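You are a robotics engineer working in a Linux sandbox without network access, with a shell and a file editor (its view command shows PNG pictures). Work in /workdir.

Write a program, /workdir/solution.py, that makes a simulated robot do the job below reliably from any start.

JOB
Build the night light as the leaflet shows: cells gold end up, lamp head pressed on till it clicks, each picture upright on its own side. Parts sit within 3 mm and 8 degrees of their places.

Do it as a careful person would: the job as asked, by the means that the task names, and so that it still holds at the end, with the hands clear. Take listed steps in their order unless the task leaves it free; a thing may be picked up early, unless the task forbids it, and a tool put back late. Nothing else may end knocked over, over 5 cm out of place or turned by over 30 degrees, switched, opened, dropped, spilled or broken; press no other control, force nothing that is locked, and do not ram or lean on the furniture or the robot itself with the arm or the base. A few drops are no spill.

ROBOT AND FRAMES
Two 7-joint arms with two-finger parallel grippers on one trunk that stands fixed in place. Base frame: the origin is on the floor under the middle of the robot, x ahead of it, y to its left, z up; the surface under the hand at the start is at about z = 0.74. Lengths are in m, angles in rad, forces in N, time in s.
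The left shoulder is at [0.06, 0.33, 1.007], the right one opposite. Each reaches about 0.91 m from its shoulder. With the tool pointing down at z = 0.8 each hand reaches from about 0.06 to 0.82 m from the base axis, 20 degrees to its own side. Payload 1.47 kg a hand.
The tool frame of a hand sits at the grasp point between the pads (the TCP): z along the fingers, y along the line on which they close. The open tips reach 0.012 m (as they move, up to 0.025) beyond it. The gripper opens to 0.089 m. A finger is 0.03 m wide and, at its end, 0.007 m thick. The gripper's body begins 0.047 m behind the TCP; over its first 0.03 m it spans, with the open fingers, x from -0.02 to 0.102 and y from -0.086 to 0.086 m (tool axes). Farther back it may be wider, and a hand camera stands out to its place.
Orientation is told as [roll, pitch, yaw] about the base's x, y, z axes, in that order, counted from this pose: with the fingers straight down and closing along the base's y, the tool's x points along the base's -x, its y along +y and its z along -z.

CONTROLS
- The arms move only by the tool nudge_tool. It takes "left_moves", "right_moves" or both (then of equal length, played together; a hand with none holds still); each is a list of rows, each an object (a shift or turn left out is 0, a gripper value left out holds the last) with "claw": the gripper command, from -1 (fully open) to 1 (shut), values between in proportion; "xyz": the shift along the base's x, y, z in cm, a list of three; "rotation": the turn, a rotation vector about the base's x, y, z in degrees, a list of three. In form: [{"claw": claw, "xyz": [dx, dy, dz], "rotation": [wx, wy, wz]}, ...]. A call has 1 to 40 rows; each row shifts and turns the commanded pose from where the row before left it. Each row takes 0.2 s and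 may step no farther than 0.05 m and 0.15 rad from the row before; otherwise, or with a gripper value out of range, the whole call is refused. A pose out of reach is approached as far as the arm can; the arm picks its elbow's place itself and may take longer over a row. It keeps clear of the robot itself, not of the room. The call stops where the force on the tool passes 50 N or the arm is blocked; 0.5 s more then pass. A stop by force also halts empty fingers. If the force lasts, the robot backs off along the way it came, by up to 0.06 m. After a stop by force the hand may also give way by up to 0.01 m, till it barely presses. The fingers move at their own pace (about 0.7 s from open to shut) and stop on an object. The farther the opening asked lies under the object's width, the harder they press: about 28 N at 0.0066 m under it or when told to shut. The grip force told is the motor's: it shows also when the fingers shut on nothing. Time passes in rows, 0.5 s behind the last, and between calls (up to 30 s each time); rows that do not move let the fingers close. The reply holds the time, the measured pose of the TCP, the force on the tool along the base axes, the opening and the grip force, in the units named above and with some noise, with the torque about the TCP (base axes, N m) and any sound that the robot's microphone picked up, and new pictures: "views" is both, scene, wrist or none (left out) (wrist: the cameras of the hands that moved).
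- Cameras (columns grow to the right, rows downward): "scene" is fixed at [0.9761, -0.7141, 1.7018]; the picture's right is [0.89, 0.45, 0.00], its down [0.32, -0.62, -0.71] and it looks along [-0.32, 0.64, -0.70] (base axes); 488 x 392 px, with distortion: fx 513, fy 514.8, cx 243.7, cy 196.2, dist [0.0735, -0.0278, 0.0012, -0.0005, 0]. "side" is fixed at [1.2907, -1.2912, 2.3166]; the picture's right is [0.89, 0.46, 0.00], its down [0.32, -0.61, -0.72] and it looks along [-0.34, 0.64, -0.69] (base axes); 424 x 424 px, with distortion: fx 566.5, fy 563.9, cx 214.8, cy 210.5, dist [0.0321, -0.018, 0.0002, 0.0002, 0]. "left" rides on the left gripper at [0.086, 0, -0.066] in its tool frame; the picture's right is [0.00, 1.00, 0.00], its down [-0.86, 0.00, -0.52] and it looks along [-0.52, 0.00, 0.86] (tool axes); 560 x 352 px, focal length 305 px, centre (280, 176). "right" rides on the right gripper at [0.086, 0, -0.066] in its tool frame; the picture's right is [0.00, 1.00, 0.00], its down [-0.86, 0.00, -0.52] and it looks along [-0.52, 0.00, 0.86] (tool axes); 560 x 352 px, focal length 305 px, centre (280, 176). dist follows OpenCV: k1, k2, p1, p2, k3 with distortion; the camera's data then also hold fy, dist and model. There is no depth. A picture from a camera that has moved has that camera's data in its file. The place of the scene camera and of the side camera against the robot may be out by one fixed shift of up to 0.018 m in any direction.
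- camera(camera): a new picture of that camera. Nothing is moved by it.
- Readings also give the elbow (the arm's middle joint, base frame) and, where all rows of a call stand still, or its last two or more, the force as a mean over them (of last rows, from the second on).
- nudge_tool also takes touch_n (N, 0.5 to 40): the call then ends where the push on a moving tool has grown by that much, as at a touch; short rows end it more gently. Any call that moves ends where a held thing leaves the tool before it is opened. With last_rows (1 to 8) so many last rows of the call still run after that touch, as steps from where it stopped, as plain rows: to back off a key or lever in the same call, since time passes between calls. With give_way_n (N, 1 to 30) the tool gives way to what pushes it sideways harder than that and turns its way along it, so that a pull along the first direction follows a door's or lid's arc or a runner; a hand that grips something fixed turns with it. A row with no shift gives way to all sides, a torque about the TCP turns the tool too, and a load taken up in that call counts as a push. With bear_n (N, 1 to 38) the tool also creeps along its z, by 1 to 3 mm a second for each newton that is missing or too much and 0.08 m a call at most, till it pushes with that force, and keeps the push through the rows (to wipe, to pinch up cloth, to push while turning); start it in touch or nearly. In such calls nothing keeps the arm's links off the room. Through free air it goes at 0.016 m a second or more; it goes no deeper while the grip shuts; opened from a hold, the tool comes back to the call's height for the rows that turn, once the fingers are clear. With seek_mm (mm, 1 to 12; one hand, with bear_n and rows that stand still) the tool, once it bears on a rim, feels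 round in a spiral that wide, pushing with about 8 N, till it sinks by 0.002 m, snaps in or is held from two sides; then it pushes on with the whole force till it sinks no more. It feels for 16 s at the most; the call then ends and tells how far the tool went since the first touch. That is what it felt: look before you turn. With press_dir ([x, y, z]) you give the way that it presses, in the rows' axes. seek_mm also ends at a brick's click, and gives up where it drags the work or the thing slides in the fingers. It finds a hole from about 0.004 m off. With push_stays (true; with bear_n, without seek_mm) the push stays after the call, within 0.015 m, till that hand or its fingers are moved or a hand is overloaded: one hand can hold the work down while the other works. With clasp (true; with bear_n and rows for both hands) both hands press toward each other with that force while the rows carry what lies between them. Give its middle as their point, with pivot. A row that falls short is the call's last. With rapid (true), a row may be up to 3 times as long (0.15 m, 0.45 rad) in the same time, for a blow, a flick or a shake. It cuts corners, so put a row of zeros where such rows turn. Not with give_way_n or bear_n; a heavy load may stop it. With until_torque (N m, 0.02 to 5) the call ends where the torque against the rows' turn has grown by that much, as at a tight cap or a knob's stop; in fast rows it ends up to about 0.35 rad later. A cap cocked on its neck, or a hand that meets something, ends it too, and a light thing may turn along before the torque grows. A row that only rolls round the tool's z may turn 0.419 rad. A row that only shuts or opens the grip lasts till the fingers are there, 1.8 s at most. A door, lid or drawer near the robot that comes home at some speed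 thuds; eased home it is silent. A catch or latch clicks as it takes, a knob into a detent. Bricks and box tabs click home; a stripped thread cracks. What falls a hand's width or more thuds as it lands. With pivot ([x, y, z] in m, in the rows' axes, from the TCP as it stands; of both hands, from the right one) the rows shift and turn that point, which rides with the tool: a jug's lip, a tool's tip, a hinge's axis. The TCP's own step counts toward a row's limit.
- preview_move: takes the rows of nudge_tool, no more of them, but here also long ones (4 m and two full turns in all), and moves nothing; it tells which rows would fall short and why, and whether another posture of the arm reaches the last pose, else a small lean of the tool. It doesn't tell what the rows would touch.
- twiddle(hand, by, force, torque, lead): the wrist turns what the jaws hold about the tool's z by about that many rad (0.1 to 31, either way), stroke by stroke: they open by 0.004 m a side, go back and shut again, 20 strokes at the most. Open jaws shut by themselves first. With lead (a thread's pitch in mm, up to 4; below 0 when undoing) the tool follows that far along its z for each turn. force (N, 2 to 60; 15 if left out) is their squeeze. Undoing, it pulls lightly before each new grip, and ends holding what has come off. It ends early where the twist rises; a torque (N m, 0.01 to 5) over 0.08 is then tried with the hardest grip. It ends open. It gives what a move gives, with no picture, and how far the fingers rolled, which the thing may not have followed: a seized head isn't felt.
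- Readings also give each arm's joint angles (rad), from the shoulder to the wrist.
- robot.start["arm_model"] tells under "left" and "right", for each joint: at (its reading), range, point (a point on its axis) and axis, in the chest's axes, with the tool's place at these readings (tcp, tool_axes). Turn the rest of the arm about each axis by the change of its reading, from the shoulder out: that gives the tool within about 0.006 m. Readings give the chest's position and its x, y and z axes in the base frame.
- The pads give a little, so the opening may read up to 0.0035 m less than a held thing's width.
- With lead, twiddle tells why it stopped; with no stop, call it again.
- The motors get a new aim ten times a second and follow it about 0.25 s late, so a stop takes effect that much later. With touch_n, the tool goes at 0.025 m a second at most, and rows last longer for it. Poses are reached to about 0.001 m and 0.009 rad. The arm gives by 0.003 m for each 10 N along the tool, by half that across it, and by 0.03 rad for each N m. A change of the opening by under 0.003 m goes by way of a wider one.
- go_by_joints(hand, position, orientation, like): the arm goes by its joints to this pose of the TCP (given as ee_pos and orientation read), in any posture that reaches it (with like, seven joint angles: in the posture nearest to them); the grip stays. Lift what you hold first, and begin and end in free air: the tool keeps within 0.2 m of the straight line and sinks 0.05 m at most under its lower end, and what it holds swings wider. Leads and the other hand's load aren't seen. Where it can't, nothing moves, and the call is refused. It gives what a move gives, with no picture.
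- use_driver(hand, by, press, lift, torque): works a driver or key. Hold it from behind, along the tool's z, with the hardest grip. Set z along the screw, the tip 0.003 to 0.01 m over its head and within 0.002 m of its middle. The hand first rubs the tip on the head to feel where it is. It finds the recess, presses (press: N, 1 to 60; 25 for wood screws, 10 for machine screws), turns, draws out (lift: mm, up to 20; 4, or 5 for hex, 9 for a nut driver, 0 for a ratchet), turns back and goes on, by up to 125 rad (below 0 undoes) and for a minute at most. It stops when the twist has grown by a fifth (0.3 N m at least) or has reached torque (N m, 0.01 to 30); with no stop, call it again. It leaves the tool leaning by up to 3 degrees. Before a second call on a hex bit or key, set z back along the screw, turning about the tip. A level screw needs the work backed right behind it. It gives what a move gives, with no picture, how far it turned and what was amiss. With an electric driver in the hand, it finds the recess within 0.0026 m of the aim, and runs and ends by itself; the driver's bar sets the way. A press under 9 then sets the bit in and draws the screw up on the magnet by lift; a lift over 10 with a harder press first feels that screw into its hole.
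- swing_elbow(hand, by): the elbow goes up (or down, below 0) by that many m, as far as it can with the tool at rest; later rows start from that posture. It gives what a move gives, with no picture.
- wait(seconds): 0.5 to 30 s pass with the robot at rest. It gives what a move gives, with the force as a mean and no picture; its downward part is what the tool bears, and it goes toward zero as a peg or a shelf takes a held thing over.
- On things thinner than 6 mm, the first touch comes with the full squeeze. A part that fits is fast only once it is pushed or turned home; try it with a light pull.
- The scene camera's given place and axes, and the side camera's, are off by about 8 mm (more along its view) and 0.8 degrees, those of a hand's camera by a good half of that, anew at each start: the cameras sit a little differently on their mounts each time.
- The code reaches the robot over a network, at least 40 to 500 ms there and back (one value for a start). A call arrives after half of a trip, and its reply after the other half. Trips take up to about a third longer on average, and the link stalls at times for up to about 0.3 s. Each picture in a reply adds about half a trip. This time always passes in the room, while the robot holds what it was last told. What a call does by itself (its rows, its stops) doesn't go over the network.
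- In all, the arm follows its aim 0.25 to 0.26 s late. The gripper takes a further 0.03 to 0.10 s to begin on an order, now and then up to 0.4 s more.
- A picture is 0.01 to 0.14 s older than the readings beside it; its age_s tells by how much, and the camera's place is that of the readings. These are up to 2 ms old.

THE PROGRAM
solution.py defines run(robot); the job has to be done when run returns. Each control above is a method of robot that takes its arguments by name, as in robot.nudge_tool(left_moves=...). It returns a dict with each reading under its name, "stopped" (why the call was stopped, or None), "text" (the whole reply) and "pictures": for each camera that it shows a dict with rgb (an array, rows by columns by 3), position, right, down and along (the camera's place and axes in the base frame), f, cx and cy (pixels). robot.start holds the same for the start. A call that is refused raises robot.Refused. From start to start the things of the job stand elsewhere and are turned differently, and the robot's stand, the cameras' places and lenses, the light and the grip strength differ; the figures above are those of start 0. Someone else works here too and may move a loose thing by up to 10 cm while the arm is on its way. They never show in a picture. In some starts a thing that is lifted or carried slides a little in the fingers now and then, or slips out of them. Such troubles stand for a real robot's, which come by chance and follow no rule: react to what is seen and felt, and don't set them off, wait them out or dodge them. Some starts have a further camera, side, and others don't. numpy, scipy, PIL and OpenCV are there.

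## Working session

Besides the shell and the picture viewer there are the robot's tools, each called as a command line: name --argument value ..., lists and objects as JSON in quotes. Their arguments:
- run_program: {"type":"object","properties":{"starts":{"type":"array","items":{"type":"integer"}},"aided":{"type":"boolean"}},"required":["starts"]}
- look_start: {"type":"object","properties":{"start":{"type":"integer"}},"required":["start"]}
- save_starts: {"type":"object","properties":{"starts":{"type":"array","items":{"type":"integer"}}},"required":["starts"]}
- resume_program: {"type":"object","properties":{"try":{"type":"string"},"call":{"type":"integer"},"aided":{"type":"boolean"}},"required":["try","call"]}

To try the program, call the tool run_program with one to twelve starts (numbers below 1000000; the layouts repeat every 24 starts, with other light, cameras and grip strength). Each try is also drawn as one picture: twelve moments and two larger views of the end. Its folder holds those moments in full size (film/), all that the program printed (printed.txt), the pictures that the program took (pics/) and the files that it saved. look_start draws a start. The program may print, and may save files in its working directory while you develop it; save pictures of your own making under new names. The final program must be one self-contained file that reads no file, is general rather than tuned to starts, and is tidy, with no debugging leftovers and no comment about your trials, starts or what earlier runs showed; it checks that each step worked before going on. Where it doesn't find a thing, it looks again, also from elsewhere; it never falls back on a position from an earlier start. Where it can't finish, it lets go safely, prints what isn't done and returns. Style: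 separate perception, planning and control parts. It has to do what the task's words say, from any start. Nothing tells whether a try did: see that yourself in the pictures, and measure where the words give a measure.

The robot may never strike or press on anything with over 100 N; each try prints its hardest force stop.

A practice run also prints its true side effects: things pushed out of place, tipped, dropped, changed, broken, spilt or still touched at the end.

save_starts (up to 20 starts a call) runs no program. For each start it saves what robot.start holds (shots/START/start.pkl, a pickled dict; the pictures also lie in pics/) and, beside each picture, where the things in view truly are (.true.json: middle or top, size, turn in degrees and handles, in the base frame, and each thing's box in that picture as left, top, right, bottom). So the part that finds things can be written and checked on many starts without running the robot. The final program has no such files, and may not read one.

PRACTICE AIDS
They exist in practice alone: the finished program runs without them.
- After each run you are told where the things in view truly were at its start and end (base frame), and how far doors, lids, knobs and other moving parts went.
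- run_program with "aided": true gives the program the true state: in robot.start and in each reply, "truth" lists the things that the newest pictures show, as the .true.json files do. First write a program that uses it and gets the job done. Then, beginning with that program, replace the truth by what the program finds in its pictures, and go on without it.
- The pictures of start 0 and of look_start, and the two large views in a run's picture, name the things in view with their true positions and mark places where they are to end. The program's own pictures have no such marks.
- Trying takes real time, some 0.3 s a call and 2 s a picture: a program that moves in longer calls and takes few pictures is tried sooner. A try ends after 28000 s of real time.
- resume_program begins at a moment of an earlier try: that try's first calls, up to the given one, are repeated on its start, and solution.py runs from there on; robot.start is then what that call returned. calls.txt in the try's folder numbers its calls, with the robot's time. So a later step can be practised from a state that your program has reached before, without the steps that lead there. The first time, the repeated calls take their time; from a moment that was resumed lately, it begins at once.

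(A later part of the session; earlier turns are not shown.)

```bash
cd /workdir && sed -n 330,620p src/c_see.py
```

```text
            _, frame, spread = self.resting(thing)
            angles = np.linspace(-angle, angle, 7) if spread[5] else [0]
            self.scan(views, thing, frame, [shifts, shifts, [0], [0], [0], angles], blur)
        self.fit(views, {thing: self.resting(thing)})

    def refit(self, views, thing, enough=IN_PLACE):
        """Measures a thing that should not have moved. Returns its support, or None if too little of it is in sight."""
        before = thing.pose
        self.fit(views, {thing: self.resting(thing)}, reaches=(4, 3, 2, 1.5))
        support, count = self.support(views, thing)
        if support < enough and count > 30:
            thing.pose = before
            self.locate(views, thing)
            support, count = self.support(views, thing)
        log("follow", thing.name, (thing.pose - before)[:3, 3] * 1000, np.degrees(wrap(yaw_of(thing.pose) - yaw_of(before))), support, count)
        if support < enough or count <= 30:
            thing.pose = before
        return support if count > 30 else None

    def sighting(self, view, thing):
        """The thing's pose in the camera's frame, by this view alone; None if that does not show it well."""
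        before, eye = thing.pose, view.pose
        sight = unit(before[:3, 3] - eye[:3, 3])
        side = unit(np.cross(eye[:3, 1], sight))
        frame = pose(before[:3, 3], np.c_[side, np.cross(sight, side), sight])
        for reach, count, angles, blur in ((18 * MM, 19, [0], 1.6), (3 * MM, 7, (-0.02, 0, 0.02), 0.8)):
            shifts = np.linspace(-reach, reach, count)
            self.scan([view], thing, frame, [shifts, shifts, 1.5 * shifts[::2], [0], [0], angles], blur)
        self.fit([view], {thing: (thing.pose, frame, np.array([0.003, 0.003, 0.005, 0.02, 0.02, 0.02]))})
        support, count = self.support([view], thing, slack=1.1)
        seen, thing.pose = inverse(eye) @ thing.pose, before
        return seen if support > 0.6 and count > 60 else None

    def calibrate(self, views, things, spreads):
        """Fits the cameras' errors and the things' poses together. Returns the support in the worst view."""
        pairs = [(view, thing) for view in views for thing in things if len(self.edges(view, thing)[0]) > 60]
        sightings = {pair: seen for pair in pairs if (seen := self.sighting(*pair)) is not None}
        for options in ({"reaches": (40, 20, 10, 6), "sightings": sightings}, {}):
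            self.fit(views, {thing: self.resting(thing) for thing in things}, spreads, **options)
        for camera in spreads:
            camera.calibrated = True
        return min(max(self.support([view], thing)[0] for other, thing in pairs if other is view) for view, _ in pairs)

    def in_hand(self, view, part, pads):
        """Measures how a held part sits between the pads, and returns the support for that.

        It mostly slides along its own z. Other changes count only if they explain the picture clearly better.
        """
        before = part.pose
        across = pads[:3, 1]
        along = unit(before[:3, 2] - across * (across @ before[:3, 2])) if abs(across @ before[:3, 2]) < 0.7 else pads[:3, 2]
        frame = pose(pads[:3, 3], np.c_[np.cross(across, along), across, along])
        slides, best = np.arange(-18, 12, 0.5) * MM, (-1, before)
        for shifts, angles, spread, handicap in (
                ([0], [0], (0.0004, 0.0003, 0.001, 0.003, 0.002, 0.005), 0),
                (np.arange(-6, 6.1) * MM, np.arange(-0.2, 0.21, 0.0125), (0.001, 0.0005, 0.001, 0.02, 0.02, 0.01), 0.12)):
            part.pose = before
            self.scan([view], part, frame, [shifts, [0], slides[::1 + bool(handicap)], [0], angles, [0]], 0.8, 0.35)
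            self.fit([view], {part: (part.pose, frame, np.array(spread))}, reaches=(3, 2, 1.5))
            support = self.support([view], part)[0]
            if support - handicap > best[0]:
                best = support, part.pose
            if support > 0.8:
                break
        support, part.pose = best
        return support

    def height_in_place(self, views, part):
        """How far a part stands above its place, and the support for that."""
        seated = part.pose
        self.scan(views, part, seated, [[0], [0], np.arange(0, 36) * MM, [0], [0], [0]], 0.8, 0.35)
        spread = np.array([0.0005, 0.0005, 0.0005, 0.01, 0.01, 0.01 if part.shape.period else 0])
        self.fit(views, {part: (part.pose, part.pose, spread)})
        return (part.pose - seated)[2, 3], self.support(views, part)[0]

    def confidence(self, views, thing):
        """From 0 to 1, how surely the views show the thing where it is thought to be; None if they can't tell."""
        edge, count = self.support(views, thing)
        matches = [self.colour_match(views, member) for member, _ in thing.family()]
        riders = [match for match in matches[1:] if match is not None]
        matches = [match for match in [matches[0], np.mean(riders) if riders else None] if match is not None]
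        return None if count < 20 or not matches else float(np.sqrt(edge * np.mean(matches)))

    # Searching

    def candidates(self, views, thing, centre, radius, count=4):
        """Upright poses near centre at which the colours suit the thing, best first."""
        cell, pad = 4 * MM, 66 if thing is self.kit.leaflet else 34
        size = 2 * int(radius / cell) + 1
        steps = (np.arange(size + 2 * pad) - pad - size // 2) * cell
        ground = np.dstack(np.meshgrid(centre[0] + steps, centre[1] + steps, indexing="ij") + (np.zeros((len(steps),) * 2),))
        spots = {}
        for member, T in thing.family():
            for colour, points in member.shape.spots:
                spots.setdefault(colour, []).extend(apply(T, points))
        layers = {}

        def layer(colour, height):
            if (colour, height) not in layers:
                total, weight = 0.15, 0.5
                for view in views:
                    pixels = view.project(ground + Z * (TABLE + height * 2 * cell))
                    clear = lookup(view.clear, pixels)
                    total, weight = total + clear * lookup(view.likeness(colour), pixels), weight + clear
                layers[colour, height] = total / weight
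            return layers[colour, height]

        yaws = np.arange(0, max(thing.shape.period, 0.01), np.radians(7.5))
        scores = np.ones((len(yaws), size, size), np.float32)
        shares = {colour: np.sqrt(len(points)) for colour, points in spots.items()}
        for k, yaw in enumerate(yaws):
            for colour, points in spots.items():
                cells = np.round(apply(upright(0, 0, 0, yaw), points) / (cell, cell, 2 * cell)).astype(int)
                mean = sum(layer(colour, h)[pad + i:pad + i + size, pad + j:pad + j + size] for i, j, h in cells) / len(cells)
                scores[k] *= mean ** (shares[colour] / sum(shares.values()))
        found = []
        for _ in range(count):
            k, i, j = np.unravel_index(np.argmax(scores), scores.shape)
            found.append(upright(*ground[pad + i, pad + j, :2], TABLE, yaws[k]))
            alike = np.abs(wrap(yaws - yaws[k], max(thing.shape.period, 0.01))) < 0.3
            scores[alike, max(i - 3, 0):i + 4, max(j - 3, 0):j + 4] = 0
        return found

    def search(self, views, thing, centre, radius):
        """Looks for a thing on the table. Leaves it at the best pose and returns the confidence in that."""
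        results = []
        for candidate in self.candidates(views, thing, centre, radius):
            thing.pose = candidate
            self.locate(views, thing, reach=9 * MM, turned=0.12)
            results.append((self.confidence(views, thing) or 0.0, thing.pose))
            if results[-1][0] > 0.8:
                break
        confidence, thing.pose = max(results, key=lambda result: result[0])
        return confidence

    # Searching for a part that has fallen

    def evidence(self, views, colour, voxels):
        """For each voxel, from 0 to 1, how well the views agree that something unknown of that colour is there."""
        known = self.kit.known()
        alike = [thing for thing in known if thing is self.kit.leaflet or colour in dict(thing.shape.spots)]
        total, weight = 0.3 * np.log(0.1), 0.3
        for view in views:
            likeness = view.likeness(colour) * (1 - 0.55 * view.covered(solids_of(alike)))
            telling = view.clear * np.maximum(1 - 0.7 * view.covered(solids_of(known)), likeness)
            pixels = view.project(voxels)
            total, weight = total + lookup(telling * np.log(likeness + 0.04), pixels), weight + lookup(telling, pixels)
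        return np.exp(total / weight)

    def guesses(self, views, part, centre, radius, count=8):
        """Poses of any kind at which the colours suit the part, best first."""
        cell, random = 4 * MM, np.random.default_rng(0)
        corner = np.r_[centre[:2] - radius, TABLE - 2 * MM]
        size = np.array([2 * radius / cell, 2 * radius / cell, 48], int)
        voxels = np.float32(corner + cell * np.moveaxis(np.indices(size), 0, -1))
        vacant = ~within(voxels, solids_of(self.kit.known())) & (voxels[..., 2] > TABLE)
        spots = [(self.evidence(views, colour, voxels) * vacant, points - part.shape.middle)
                 for colour, points in part.shape.spots if colour != "table"]

        def score(positions, turns):
            total, matrices = 1.0, np.float32(turns.as_matrix().transpose(0, 2, 1))
            for evidence, points in spots:
                cells = np.int16(np.float32(points / cell) @ matrices + np.float32((positions - corner) / cell + 0.5)[:, None])
                values = evidence[tuple(np.moveaxis(np.clip(cells, 0, size - 1), -1, 0))]
                total = total * (values.mean(1) + 0.02) ** (len(points) / sum(len(other) for _, other in spots))
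            return total

        evidence, points = spots[0]
        chance = np.float64(evidence.ravel()) ** 4
        turns = Rotation.from_quat(random.normal(size=(150000, 4)))
        positions = random.choice(voxels.reshape(-1, 3), len(turns), p=chance / chance.sum())
        positions = positions - turns.apply(random.choice(points, len(turns)))
        best = np.argsort(-score(positions, turns))[:400]
        positions, turns = positions[best], turns[best]
        for scale in np.geomspace(1, 0.15, 12):
            jitter = random.normal(size=(len(best), 40, 6)) * scale * (np.arange(40) > 0)[:, None]
            positions = (positions[:, None] + 6 * MM * jitter[..., :3]).reshape(-1, 3)
            turns = Rotation.from_rotvec(0.15 * jitter[..., 3:].reshape(-1, 3)) * turns[np.repeat(np.arange(len(best)), 40)]
            scores = score(positions, turns).reshape(-1, 40)
            keep = scores.argmax(1) + 40 * np.arange(len(best))
            positions, turns = positions[keep], turns[keep]
        found = []
        for k in np.argsort(-scores.max(1)):
            T = pose(positions[k], turns[k].as_matrix())
            if all(norm((T - other)[:3, 3]) > 20 * MM or abs(T[:3, 2] @ other[:3, 2]) < 0.9 for other in found):
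                found.append(T)
                log("guess", T[:3, 3], T[:3, 2], scores[k].max())
                if len(found) == count:
                    break
        return [T @ pose(-part.shape.middle) for T in found]

    def snug(self, views, part, rough=False):
        """Fits a part that may lie in any way. Returns the confidence in the result."""
        spin = float(part.shape.period > 0)
        for shift, angle, blur in ((6 * MM, 0.1, 1.6), (2 * MM, 0.03, 0.8))[not rough:]:
            shifts, angles, stay = np.linspace(-shift, shift, 7), np.linspace(-angle, angle, 5), [0]
            for spans in ([shifts, shifts, shifts, stay, stay, stay], [shifts[1::2]] * 3 + [angles, angles, np.unique(angles[::2] * spin)]):
                self.scan(views, part, pose(part.middle, part.pose[:3, :3]), spans, blur)
        spread = np.array([0.003, 0.003, 0.003, 0.05, 0.05, 0.2 * spin])
        self.fit(views, {part: (part.pose, pose(part.middle, part.pose[:3, :3]), spread)})
        buried = within(apply(part.pose, part.shape.surface), solids_of(other for other in self.kit.known() if other is not part))
        sunk = apply(part.pose, part.shape.surface)[:, 2].min() < TABLE - 4 * MM
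        return 0.0 if buried.mean() > 0.35 or sunk else self.confidence(views, part) or 0.0

    def make_out(self, views, part):
        """Fits a part from a near pose, trying it either way round. Returns the confidence in the result."""
        rolls, results = (0, 0.52, 1.05) if part.kind == "post" else [0], []
        poses = [part.pose @ about(part.shape.middle, Y * flip) @ upright(0, 0, 0, roll) for flip in (0, np.pi) for roll in rolls]
        for part.pose in poses:
            confidence = self.snug(views, part, rough=True)
            if part.kind == "post":
                self.find_grooves(views, part, presumed=0)
                confidence = self.snug(views, part)
            motif = apply(part.pose, part.shape.motif)
            plain = [value for view in views for value in lookup(view.likeness(part.shape.spots[0][0]), view.project(
                motif[self.in_sight(view, part, motif, own=False)]))]
            merit = confidence - 0.3 * np.mean(plain or 0) + 0.3 * part.pose[2, 2] * (part.kind == "frame")
            results.append((merit, confidence, part.pose))
        log("made out", [round(r[0], 2) for r in results])
        _, confidence, part.pose = max(results, key=lambda result: result[0])
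        return confidence

    def search_fallen(self, views, part, centre, radius):
        """Poses at which a part that may lie in any way seems to be, best first."""
        results = []
        for part.pose in self.guesses(views, part, centre, radius):
            if part.kind == "post":
                part.pose = x_upwards(part.pose)
            confidence = self.snug(views, part, rough=True)
            results.append((self.make_out(views, part) if confidence > 0.42 else confidence, part.pose))
            log("fallen", part.middle, part.pose[:3, 2], confidence, results[-1][0])
            if results[-1][0] > 0.76:
                break
        part.attach(None, None)
        return [T for confidence, T in sorted(results, key=lambda result: -result[0]) if confidence > 0.5]

    def settle(self, part):
        """Puts a part's model exactly into the place, or flat on the table, where it nearly is."""
        if not part.shape.period:
            part.pose = x_upwards(part.pose)
        options = [(holder, place @ turned) for holder, place in self.kit.places_of(part) for turned in symmetries(part.shape)]
        for up in np.vstack([np.eye(3), -np.eye(3)]) @ part.pose[:3, :3].T:
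            if up[2] > 0.9:
                level = about(part.middle, np.cross(up, Z)) @ part.pose
                options.append((None, on_table(part.shape, level)))
        points = part.shape.surface * ((1, 1, 1) if part.shape.period else (0, 0, 1))
        for holder, local in options:
            apart = apply(holder.pose @ local if holder else local, points) - apply(part.pose, points)
            if norm(apart).max() < 3 * MM:
                part.attach(holder, local)
                return

    # Telling like things apart

    def find_tab(self, views):
        """Turns the base's model so that its red tab is where the pictures show it."""
        base, scores = self.kit.base, []
        poses = base.pose @ symmetries(base.shape)
        for base.pose in poses:
            points = apply(base.pose, BASE_TAB)
            red = np.concatenate([lookup(view.likeness("red"), view.project(points[self.in_sight(view, base, points)]))
                                  for view in views])
            scores.append(red.sum() / (len(red) + 1) + self.support(views, base)[0])
        log("tab", scores)
        base.pose = poses[np.argmax(scores)]

    def sort_panels(self, views):
        """Names the panels by their colours."""
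        panels = list(self.kit.panels.values())
        match = np.array([[self.colour_match(views, panel, colour) or 0 for panel in panels] for colour in PANEL_COLOURS.values()])
        order = max(itertools.permutations(range(4)), key=lambda order: match[range(4), order].sum())
        log("colours", match[range(4), order])
        for (name, colour), k in zip(PANEL_COLOURS.items(), order):
            self.kit.panels[name] = panels[k]
            panels[k].name, panels[k].shape = name + " panel", panel_shape(colour, PANEL_MOTIFS[name])

    def find_grooves(self, views, post, presumed=15):
        """Turns a post's model so that its grooves are where the pictures show them."""
        scores, poses = [], [post.pose @ seat(0, 0, 0, quarters) for quarters in range(4)]
        for post.pose in poses:
            support, count = self.support(views, post)
            scores.append((support - 0.65) * count + presumed * (not scores))
        log("grooves", np.round(scores))
        post.pose = poses[np.argmax(scores)]
```

```bash
cd /workdir && cat src/d_arm.py src/e_plan.py src/f_hand.py
```

```text
# ----------------------------------------------------------------------------
# Planning: what the arms can reach
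# ----------------------------------------------------------------------------

FINGERS_DOWN = np.diag([-1.0, 1.0, -1.0])


def tool_rotation(heading, tilt=0.0, roll=0.0):
    """The camera faces along heading; a tilt above 0 raises it over the fingers."""
    return Rotation.from_euler("xyz", [roll, tilt, heading]).as_matrix() @ FINGERS_DOWN


def tool_angles(T):
    """Roll, tilt and heading of a tool pose."""
    return Rotation.from_matrix(T[:3, :3] @ FINGERS_DOWN).as_euler("xyz")


def straight(A, B, stride=0.04, twist=0.12):
    """Poses on the straight way from A to B, without A."""
    shift, angle = (B - A)[:3, 3], turn_vector(B[:3, :3] @ A[:3, :3].T)
    count = int(max(norm(shift) / stride, norm(angle) / twist)) + 1
    return [pose(A[:3, 3] + share * shift, turn(share * angle) @ A[:3, :3]) for share in np.arange(1, count + 1) / count]


class Arm:
    """Kinematics of one arm. Postures have the elbow straight up; methods take one pose or a stack of them."""

    def __init__(self, start, hand):
        model = start["arm_model"][hand]
        chest = pose(start["chest position"], np.array(start["chest axes"]).T)
        undo, self.points, self.axes = chest, [], []
        for angle, point, axis in zip(model["at"], model["point"], unit(np.array(model["axis"]))):
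            self.points.append(apply(undo, point))
            self.axes.append(undo[:3, :3] @ axis)
            undo = undo @ about(point, -angle * axis)
        self.home = undo @ pose(model["tcp"], np.array(model["tool_axes"]).T)
        self.shoulder, elbow, wrist = self.points[1::2]
        self.upper, self.fore, self.flange = elbow - self.shoulder, wrist - elbow, self.home[:3, 3] - wrist
        self.sense = np.sign(self.axes[0][2])
        self.limits = np.array(model["range"]).T

    def azimuth(self, point):
        return np.arctan2(point[1] - self.shoulder[1], point[0] - self.shoulder[0])

    def tool_at(self, joints):
        turns = [about(point, angle * axis) for point, axis, angle in zip(self.points, self.axes, joints)]
        return functools.reduce(np.matmul, turns) @ self.home

    def posture(self, T):
        """The joint angles for a tool pose, and the reach that is left."""
        a, b = norm(self.upper), norm(self.fore)
        axis = T[..., :3, 2]
        flange = T[..., :3, 3] - self.flange[2] * axis - self.shoulder
        forearm = unit(flange)
        for _ in range(6):
            wrist = flange + self.flange[0] * unit(forearm - (forearm * axis).sum(-1, keepdims=True) * axis)
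            span = np.clip(norm(wrist), abs(a - b) + 0.01, a + b - 1e-4)
            drop = np.arctan2(norm(wrist[..., :2]), wrist[..., 2])
            lean = drop - np.arccos((a * a + span * span - b * b) / (2 * a * span)) - np.arctan2(*self.upper[::2])
            pitch = drop + np.arccos((b * b + span * span - a * a) / (2 * b * span)) - np.arctan2(*self.fore[::2])
            out = unit(wrist * [1, 1, 0])
            forearm = out * np.sin(pitch)[..., None] + Z * np.cos(pitch)[..., None]
        side = np.cross(Z, out)
        W = np.stack([np.cross(side, forearm), side, forearm], -2) @ T[..., :3, :3] * [-1, -1, 1]
        joints = [self.sense * np.arctan2(out[..., 1], out[..., 0]), lean, 0 * lean, pitch - lean,
                  self.sense * np.arctan2(W[..., 1, 2], W[..., 0, 2]), np.arccos(np.clip(W[..., 2, 2], -1, 1)),
                  self.sense * np.arctan2(W[..., 2, 1], -W[..., 2, 0])]
        return np.stack(joints, -1), a + b - norm(wrist)

    def strain(self, T):
        """About 0 for an easy pose, more near a limit, infinite out of reach."""
        q, spare = self.posture(T)
        inside = np.all((q > self.limits[0] + 0.14) & (q < self.limits[1] - 0.14), -1)
        possible = inside & (spare > 5 * MM) & (np.abs(q[..., 4]) < 1.7) & (q[..., 5] > 0.18)
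        excess = [1 - spare / 0.03, np.abs(q[..., 6]) - 2.3, 2.5 * (0.55 - q[..., 5]), 2 * (q[..., 3] - 2.6)]
        return np.where(possible, sum(np.maximum(e, 0) ** 2 for e in excess) + 0.02 * np.abs(q[..., 6]), np.inf)

# ----------------------------------------------------------------------------
# Planning: grasps and paths
# ----------------------------------------------------------------------------

class Obstacles:
    """The surfaces of the things in the way, as points."""

    def __init__(self, things):
        points = np.vstack([np.zeros((0, 3))] + [apply(thing.pose, thing.shape.surface) for thing in things])
        self.points = points[np.argsort(points[:, 2])]

    def clearance(self, solids, enough=25 * MM, table=True):
        """The least distance from the solids to anything, below 0 if they cut into it."""
        least = enough
        for frame, half, is_round in solids:
            centre, R = frame[:3, 3], frame[:3, :3]
            extent = np.abs(R) @ half
            if table:
                least = min(least, centre[2] - extent[2] - TABLE)
            extent += max(least, 0)
            near = self.points[np.searchsorted(self.points[:, 2], centre[2] - extent[2]):] - centre
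            near = near[(np.abs(near[:, 0]) < extent[0]) & (np.abs(near[:, 1]) < extent[1])] @ R
            if len(near):
                out = np.c_[norm(near[:, :2]) - half[0], np.abs(near[:, 2]) - half[2]] if is_round else np.abs(near) - half
                least = min(least, np.min(norm(np.maximum(out, 0)) + np.minimum(out.max(1), 0)))
        return least


class Grasp:
    """A way to hold a part: the tool's pose on it, the width held, and the opening to come and go with."""

    def __init__(self, point, depth, width, play, heading=0, tilt=0, offset=0, cost=0.0, short=0):
        self.short = short * MM
        self.width, self.opening = width * MM, min(width + 2 * play, 89) * MM
        R = tool_rotation(np.radians(heading), np.radians(tilt))
        self.local = pose(np.array(point) * MM - R @ (offset * MM, 0, finger_reach(self.width) - depth * MM), R)
        self.cost = cost + (tilt / 35) ** 2 + abs(offset) / 40


Move = collections.namedtuple("Move", "part turned hand grasp holder place")


class Fit:
    """How a kind of part goes into its place. Heights are over its seat, in mm; forces in N."""

    def __init__(self, lift, hover, entry, safe, play, touch, force):
        self.lift = lift * MM       # lifts it out of its holder
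        self.hover = hover * MM     # where it is aimed
        self.entry = entry * MM     # where it would meet the rim
        self.safe = safe * MM       # this far in, it stays when let go
        self.play = play * MM       # how far beside the middle it still goes in
        self.touch, self.force = touch, force   # to stop at on the rim, and once it is in


FITS = {"cell": Fit(24, 28, 18, 9, 1.0, 7, 8), "lamp": Fit(20, 49, 39, 26, 2.0, 7, 20),
        "post": Fit(24, 22, 13, 7, 1.0, 9, 9), "panel": Fit(34, 128, 110, 40, 0.8, 4, 9),
        "frame": Fit(20, 19, 9, 5, 1.5, 5, 9), "roof": Fit(20, 20, 10, 5, 1.2, 6, 9)}
HOLDER_FITS = {"cell": Fit(24, 22, 12, 7, 1.0, 6, 6), "post": Fit(24, 22, 12, 7, 1.0, 8, 8),
               "panel": Fit(34, 36, 24, 12, 0.8, 4, 6)}
PRESS_POINTS = {kind: np.array(point, float) for kind, point in dict(
    cell=(0, 0, 50), lamp=(0, 0, 63), post=(0, 0, 119), panel=(0, 0, 109), frame=(0, 45, 11), roof=(0, 0, 46.5)).items()}
APPROACH = 40 * MM      # the last straight stretch down to a grasp
OVERSHOOT = 6 * MM      # how far beyond its seat a part is sent, so that it is felt to arrive
FINGER = 15.5           # half a finger's width, in mm
TILTS = (0, -12, 12, 24, 35, 45, 55)


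def grasps_for(kind):
    if kind == "cell":
        return [Grasp((0, 0, 38), 10, 14, 6, 0, tilt, offset) for tilt in TILTS for offset in (0, -7, 7)]
    if kind == "lamp":
        return [Grasp((0, 0, 39), 12, 46, 8, 0, tilt) for tilt in TILTS]
    if kind == "post":
        return [Grasp((0, 0, 95), 15, 18, 6, heading, tilt) for tilt in TILTS for heading in (0, 90, 180, 270)]
    if kind == "panel":
        return ([Grasp((x, 0, 96), 13, 3, 7, 0, tilt, cost=x / 40) for tilt in TILTS for x in (0, 14)]
                + [Grasp((0, 0, 102), 7, 84, 3, 90, tilt, cost=0.6, short=28 + tilt / 5) for tilt in (0, 12, 22, 27, 30, 34, 40)])
    if kind == "frame":
        return [Grasp((0, 45.5, 6), 4, 31, 7, heading) for heading in (0, 180)]
    return [Grasp((0, 0, 39.5), 7, 17.4, 7, heading, tilt) for tilt in TILTS for heading in (0, 22.5, 45, 67.5)]


def side_grasp(z, bite, width, play, heading, tilt, cost, short=0):
    """A grasp from the side in which the fingers end that far beyond the part's axis, so that it may lie on the table."""
    lean, side = np.cos(np.radians(tilt)), np.sign(tilt)
    offset = FINGER * np.clip(2 * lean, -1, 1)
    point = turn(Z * np.radians(heading)) @ (-side * (bite - FINGER * abs(lean) + offset * lean), 0, z)
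    grasp = Grasp(point, 0, width, play, heading, tilt, side * offset, short=short)
    grasp.cost = 1 + cost + ((abs(tilt) - 50) / 40) ** 2
    return grasp


def side_grasps_for(kind):
    tilts = [side * tilt for tilt in (45, 55, 65, 90) for side in (1, -1)]
    if kind == "cell":
        return [side_grasp(z, 6, 14, play, 0, tilt, abs(z - 40) / 50 + 1 / play)
                for z in (40, 32, 20, 10) for play in (5, 2.5) for tilt in tilts]
    if kind == "lamp":
        return [side_grasp(z, 14, 46, 6, 0, tilt, abs(z - 40) / 50) for z in (40, 25) for tilt in tilts + [-135, 135]]
    if kind == "post":
        return [side_grasp(z, 8, 18, play, heading, tilt, abs(z - 80) / 60 + 1 / play) for z in (100, 80, 60, 35, 12)
                for play in (5, 2.5) for heading in (0, 90, 180, 270) for tilt in tilts]
    if kind == "panel":
        return [side_grasp(z, bite, 84, 3, 90, tilt, abs(z - 100) / 60 + 1 / bite, 28 + abs(tilt) / 5)
                for z in (100, 80, 55, 25) for bite in (1.8, 6) for tilt in tilts]
    return []


def way_up(tool):
    """The direction nearest to straight up that leaves what is between the fingers there."""
    return unit(Z - tool[:3, 1] * tool[2, 1])


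def crowding(obstacles, grasp, tool):
    """The cost of how near the hand comes to other things at a tool pose; infinite if it is too near."""
    if abs(tool[2, 1]) > 0.7 or lowest(finger_shape(grasp.width).at(tool)) < TABLE - 0.8 * MM:
        return np.inf
    fingers = obstacles.clearance(finger_shape(grasp.width, grasp.opening).at(tool), 5 * MM, table=False)
    body = obstacles.clearance(hand_shape(grasp.opening).at(tool), 18 * MM) if fingers > 1.2 * MM else 0
    return (1 - fingers / (5 * MM)) ** 2 + (1 - body / (18 * MM)) ** 2 if body > 5 * MM else np.inf


def best_stance(arm, obstacles, grasp, poses, lift, affordable):
    """Of the poses that a part may have, the best for grasping it and going straight up: its cost and index."""
    tools = poses @ grasp.local
    strains = arm.strain(tools) + arm.strain(shifted(tools, Z * lift))
    best = np.inf, None
    for k in np.argsort(strains):
        if strains[k] >= min(best[0], affordable):
            break
        cost = strains[k] + crowding(obstacles, grasp, tools[k])
        if cost < best[0]:
            best = cost, k
    return best


def free_spots(obstacles, area, radius, count=5):
    """Points of the area (a convex outline on the table) with at least that much room around them, the roomiest first."""
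    low, high = area.min(0), area.max(0)
    spots = grid(np.arange(low[0], high[0], 0.015), np.arange(low[1], high[1], 0.015), [TABLE])
    inside = np.array([cv2.pointPolygonTest(area, tuple(spot[:2]), True) for spot in spots])
    room = np.minimum(cKDTree(obstacles.points[:, :2]).query(spots[:, :2])[0], 2 * inside)
    found = []
    for k in np.argsort(-room):
        if room[k] > radius and all(norm(spots[k] - other) > 0.06 for other in found):
            found.append(spots[k])
    return found[:count]


def lowest(solids):
    return np.min(solids["frame"][:, 2, 3] - (np.abs(solids["frame"][:, 2, :3]) * solids["half"]).sum(1))


def route(arm, obstacles, body, A, B, joints, arrival=0.0):
    """A way from A to B that keeps the body (solids in the tool frame) clear, or None.

    It goes straight up to a first pose, by the joints to a second, no lower than arrival, and straight down;
    those two poses are returned.
    """

    def room(T):
        return obstacles.clearance(placed(body, T))

    def raised(T, height):
        if height < T[2, 3] + 5 * MM:
            return T
        inward = unit((arm.shoulder - T[:3, 3]) * [1, 1, 0])
        options = np.array([shifted(T, Z * (height - T[2, 3]) + inward * step) for step in np.arange(0, 0.3, 0.01)])
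        return options[np.argmax(arm.strain(options) < max(arm.strain(T), 0.8))]

    def is_free(T, widening):
        return room(T) >= min([22 * MM] + [gap + widening * norm((T - end)[:3, 3]) for gap, end in ends]) - 2 * MM

    ends = [(room(T), T) for T in (A, B)]
    for height in np.arange(min(A[2, 3], B[2, 3]), 1.25, 0.02):
        first, second = raised(A, height), raised(B, max(height, arrival))
        start, end = joints + wrap(arm.posture(first)[0] - arm.posture(A)[0]), arm.posture(second)[0]
        count = int(np.abs(end - start) @ (35, 35, 35, 25, 15, 15, 6)) + 2
        if (all(T is origin or np.isfinite(arm.strain(T)) for T, origin in ((first, A), (second, B)))
                and all(is_free(arm.tool_at(q), 0.15) for q in np.linspace(start, end, count)[1:-1])
                and all(is_free(T, 0) for T in straight(A, first, 0.02) + straight(B, second, 0.02))):
            return first, second
    return None


def next_aim(misses, play):
    """Where to aim beside a hole's measured place, given the offsets at which the part met the rim."""
    if not misses:
        return np.zeros(3)
    steps = np.arange(-16, 17) * 0.25 * MM
    offsets = grid(steps, steps, [0])

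    def enters(aim):
        return 1 / (1 + (norm(offsets - aim) / play) ** 6)

    chance = 1 / (1 + (norm(offsets) / MM) ** 2) ** 2
    for miss in misses:
        chance *= 1 - 0.9 * enters(miss * [1, 1, 0])
    return max(offsets[::2], key=lambda aim: chance @ enters(aim))

# ----------------------------------------------------------------------------
# Control: one arm with its gripper and camera
# ----------------------------------------------------------------------------

FULL_OPENING = 89 * MM
STILL = {"xyz": [0.0, 0.0, 0.0]}
GIVE = 0.8 * MM     # how far the arm stays behind its command for each newton that it presses down with


class Setback(Exception):
    """A step did not go as planned."""


class Hand:
    def __init__(self, robot, name):
        self.robot, self.name = robot, name
        self.arm, self.camera = Arm(robot.start, name), Camera()
        self.mount = Thing(name + " hand", Shape())    # what the hand holds rides on this
        self.bias = np.zeros(3)                        # from the readings to the camera's stated place
        self.grasp, self.grip_gap, self.sounds = None, 0.0, ""
        self.note(robot.start)

    def note(self, reply):
        self.reply = reply
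        if self.name in (reply.get("pictures") or {}):
            self.view = View(reply["pictures"][self.name], self.camera, self.gap)
            self.bias += (self.view.tool - self.tool)[:3, 3]
        self.sounds += str(reply.get("heard", ""))
        part, before = self.held, self.mount.pose
        self.mount.pose = self.tool
        if part and self.gap < max(self.grip_gap - 5 * MM, self.grip_gap / 2):
            part.pose = shifted(part.pose, (before - self.tool)[:3, 3] * 0.6)
            part.lose()
            raise Setback(f"the {part.name} slipped out of the fingers")

    def read(self, key):
        return np.array(self.reply[f"{self.name}_{key}"], float)

    @property
    def tool(self):
        roll, tilt, heading = self.read("orientation")
        return pose(self.read("ee_pos") + self.bias + self.camera.offset, tool_rotation(heading, tilt, roll))

    @property
    def gap(self):
        return round(float(self.read("finger_gap")), 4)

    @property
    def push(self):
        """The force with which it presses down."""
        return self.read("mean force" if f"{self.name}_mean force" in self.reply else "ft_force")[2]

    @property
    def pads(self):
        return self.tool @ pose(Z * (finger_reach(self.gap) - 12 * MM))

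    @property
    def held(self):
        return self.mount.children[0] if self.mount.children else None

    def body(self, gap=None):
        """The solids of the hand and what it holds, in the tool frame."""
        solids = [finger_shape(gap or self.gap).solids, hand_shape(gap or self.gap).solids]
        return np.concatenate(solids + [thing.shape.at(thing.local) for thing in self.mount.children])

    def send(self, rows, **options):
        """Plays rows and returns why they were stopped, if they were."""
        for first in range(0, len(rows), 40):
            self.note(self.robot.nudge_tool(**{self.name + "_moves": rows[first:first + 40]}, **options))
            if self.reply["stopped"]:
                return self.reply["stopped"]
        return None

    def move(self, target, **options):
        """Goes straight to a tool pose."""
        self.ease()
        poses = [self.tool] + straight(self.tool, target)
        rows = [{"xyz": ((B - A)[:3, 3] * 100).tolist(),
                 "rotation": np.degrees(turn_vector(B[:3, :3] @ A[:3, :3].T)).tolist()} for A, B in zip(poses, poses[1:])]
        self.send(rows, **options)
        self.check_arrival(target)

    def swing(self, target):
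        """Goes to a tool pose by the joints, which also sets the elbow up again."""
        try:
            self.note(self.robot.go_by_joints(
                hand=self.name, position=(target[:3, 3] - self.bias - self.camera.offset).tolist(),
                orientation=tool_angles(target).tolist(), like=self.arm.posture(target)[0].tolist()))
        except self.robot.Refused as refusal:
            raise Setback(f"the {self.name} arm's move was refused: {refusal}")
        self.check_arrival(target)

    def check_arrival(self, target):
        if self.reply["stopped"] or norm((self.tool - target)[:3, 3]) > 10 * MM:
            raise Setback(f"the {self.name} arm fell short: {self.reply['stopped'] or 'out of reach'}")

    def rise(self, height, stride=5 * MM, up=Z, **options):
        """Goes straight up or down from where the tool is, in rows of that length."""
        shift = up * height + Z * GIVE * self.push * (self.push > 1.5)
        count = int(norm(shift) / stride) + 1
        return self.send([{"xyz": (shift * 100 / count).tolist()}] * count, **options)

    def lower(self, height, entry, end, force):
        """Lowers what it holds from one height to another, slowly about the entry and at the end, till it meets that force."""
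        rows, height = [], height - GIVE * self.push * (self.push > 1.5)
        while height > end + 0.1 * MM:
            fast = min(height - max(end, 0) - 10 * MM, 40 * MM) if height < entry - 10 * MM else 0
            step = min(max(fast, 1.5 * MM), height - end)
            rows.append({"xyz": [0.0, 0.0, -step * 100]})
            height -= step
        self.send(rows, touch_n=force)

    def ease(self):
        """Stops pressing."""
        if self.push > 2:
            self.rise(0)

    def trim(self, target, point, within=0.7 * MM):
        """Corrects the tool's pose until that point of its frame is close to where it should be."""
        for gain in (1.0, 0.7, 0.6, 0.5):
            error = apply(target, point) - apply(self.tool, point)
            twist = turn_vector(target[:3, :3] @ self.tool[:3, :3].T)
            if norm(error * [1, 1, 0.4]) < within and norm(twist) < 0.012:
                return
            R = turn(twist * gain * (norm(twist) > 0.006)) @ self.tool[:3, :3]
            self.move(pose(apply(self.tool, point) + gain * error - R @ point, R))

    def look(self):
        self.send([STILL], views="wrist")
        return self.view

    def set_opening(self, opening):
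        if abs(self.gap - opening) > 1.5 * MM:
            self.send([{"claw": claw_for(opening)}])

    def grip(self, part, width):
        """Shuts the fingers on a part and says whether they found its width."""
        self.send([{"claw": 1.0}])
        if not max(width - 4 * MM, width / 2) < self.gap < width + 3 * MM:
            return False
        self.grip_gap = self.gap
        part.attach(self.mount, inverse(self.tool) @ part.pose)
        return True

    def release(self, opening):
        self.ease()
        part = self.held
        if part:
            part.attach(None, part.pose)
        self.set_opening(opening)


def claw_for(opening):
    return float(np.clip(1 - 2 * opening / FULL_OPENING, -1, 1))
```

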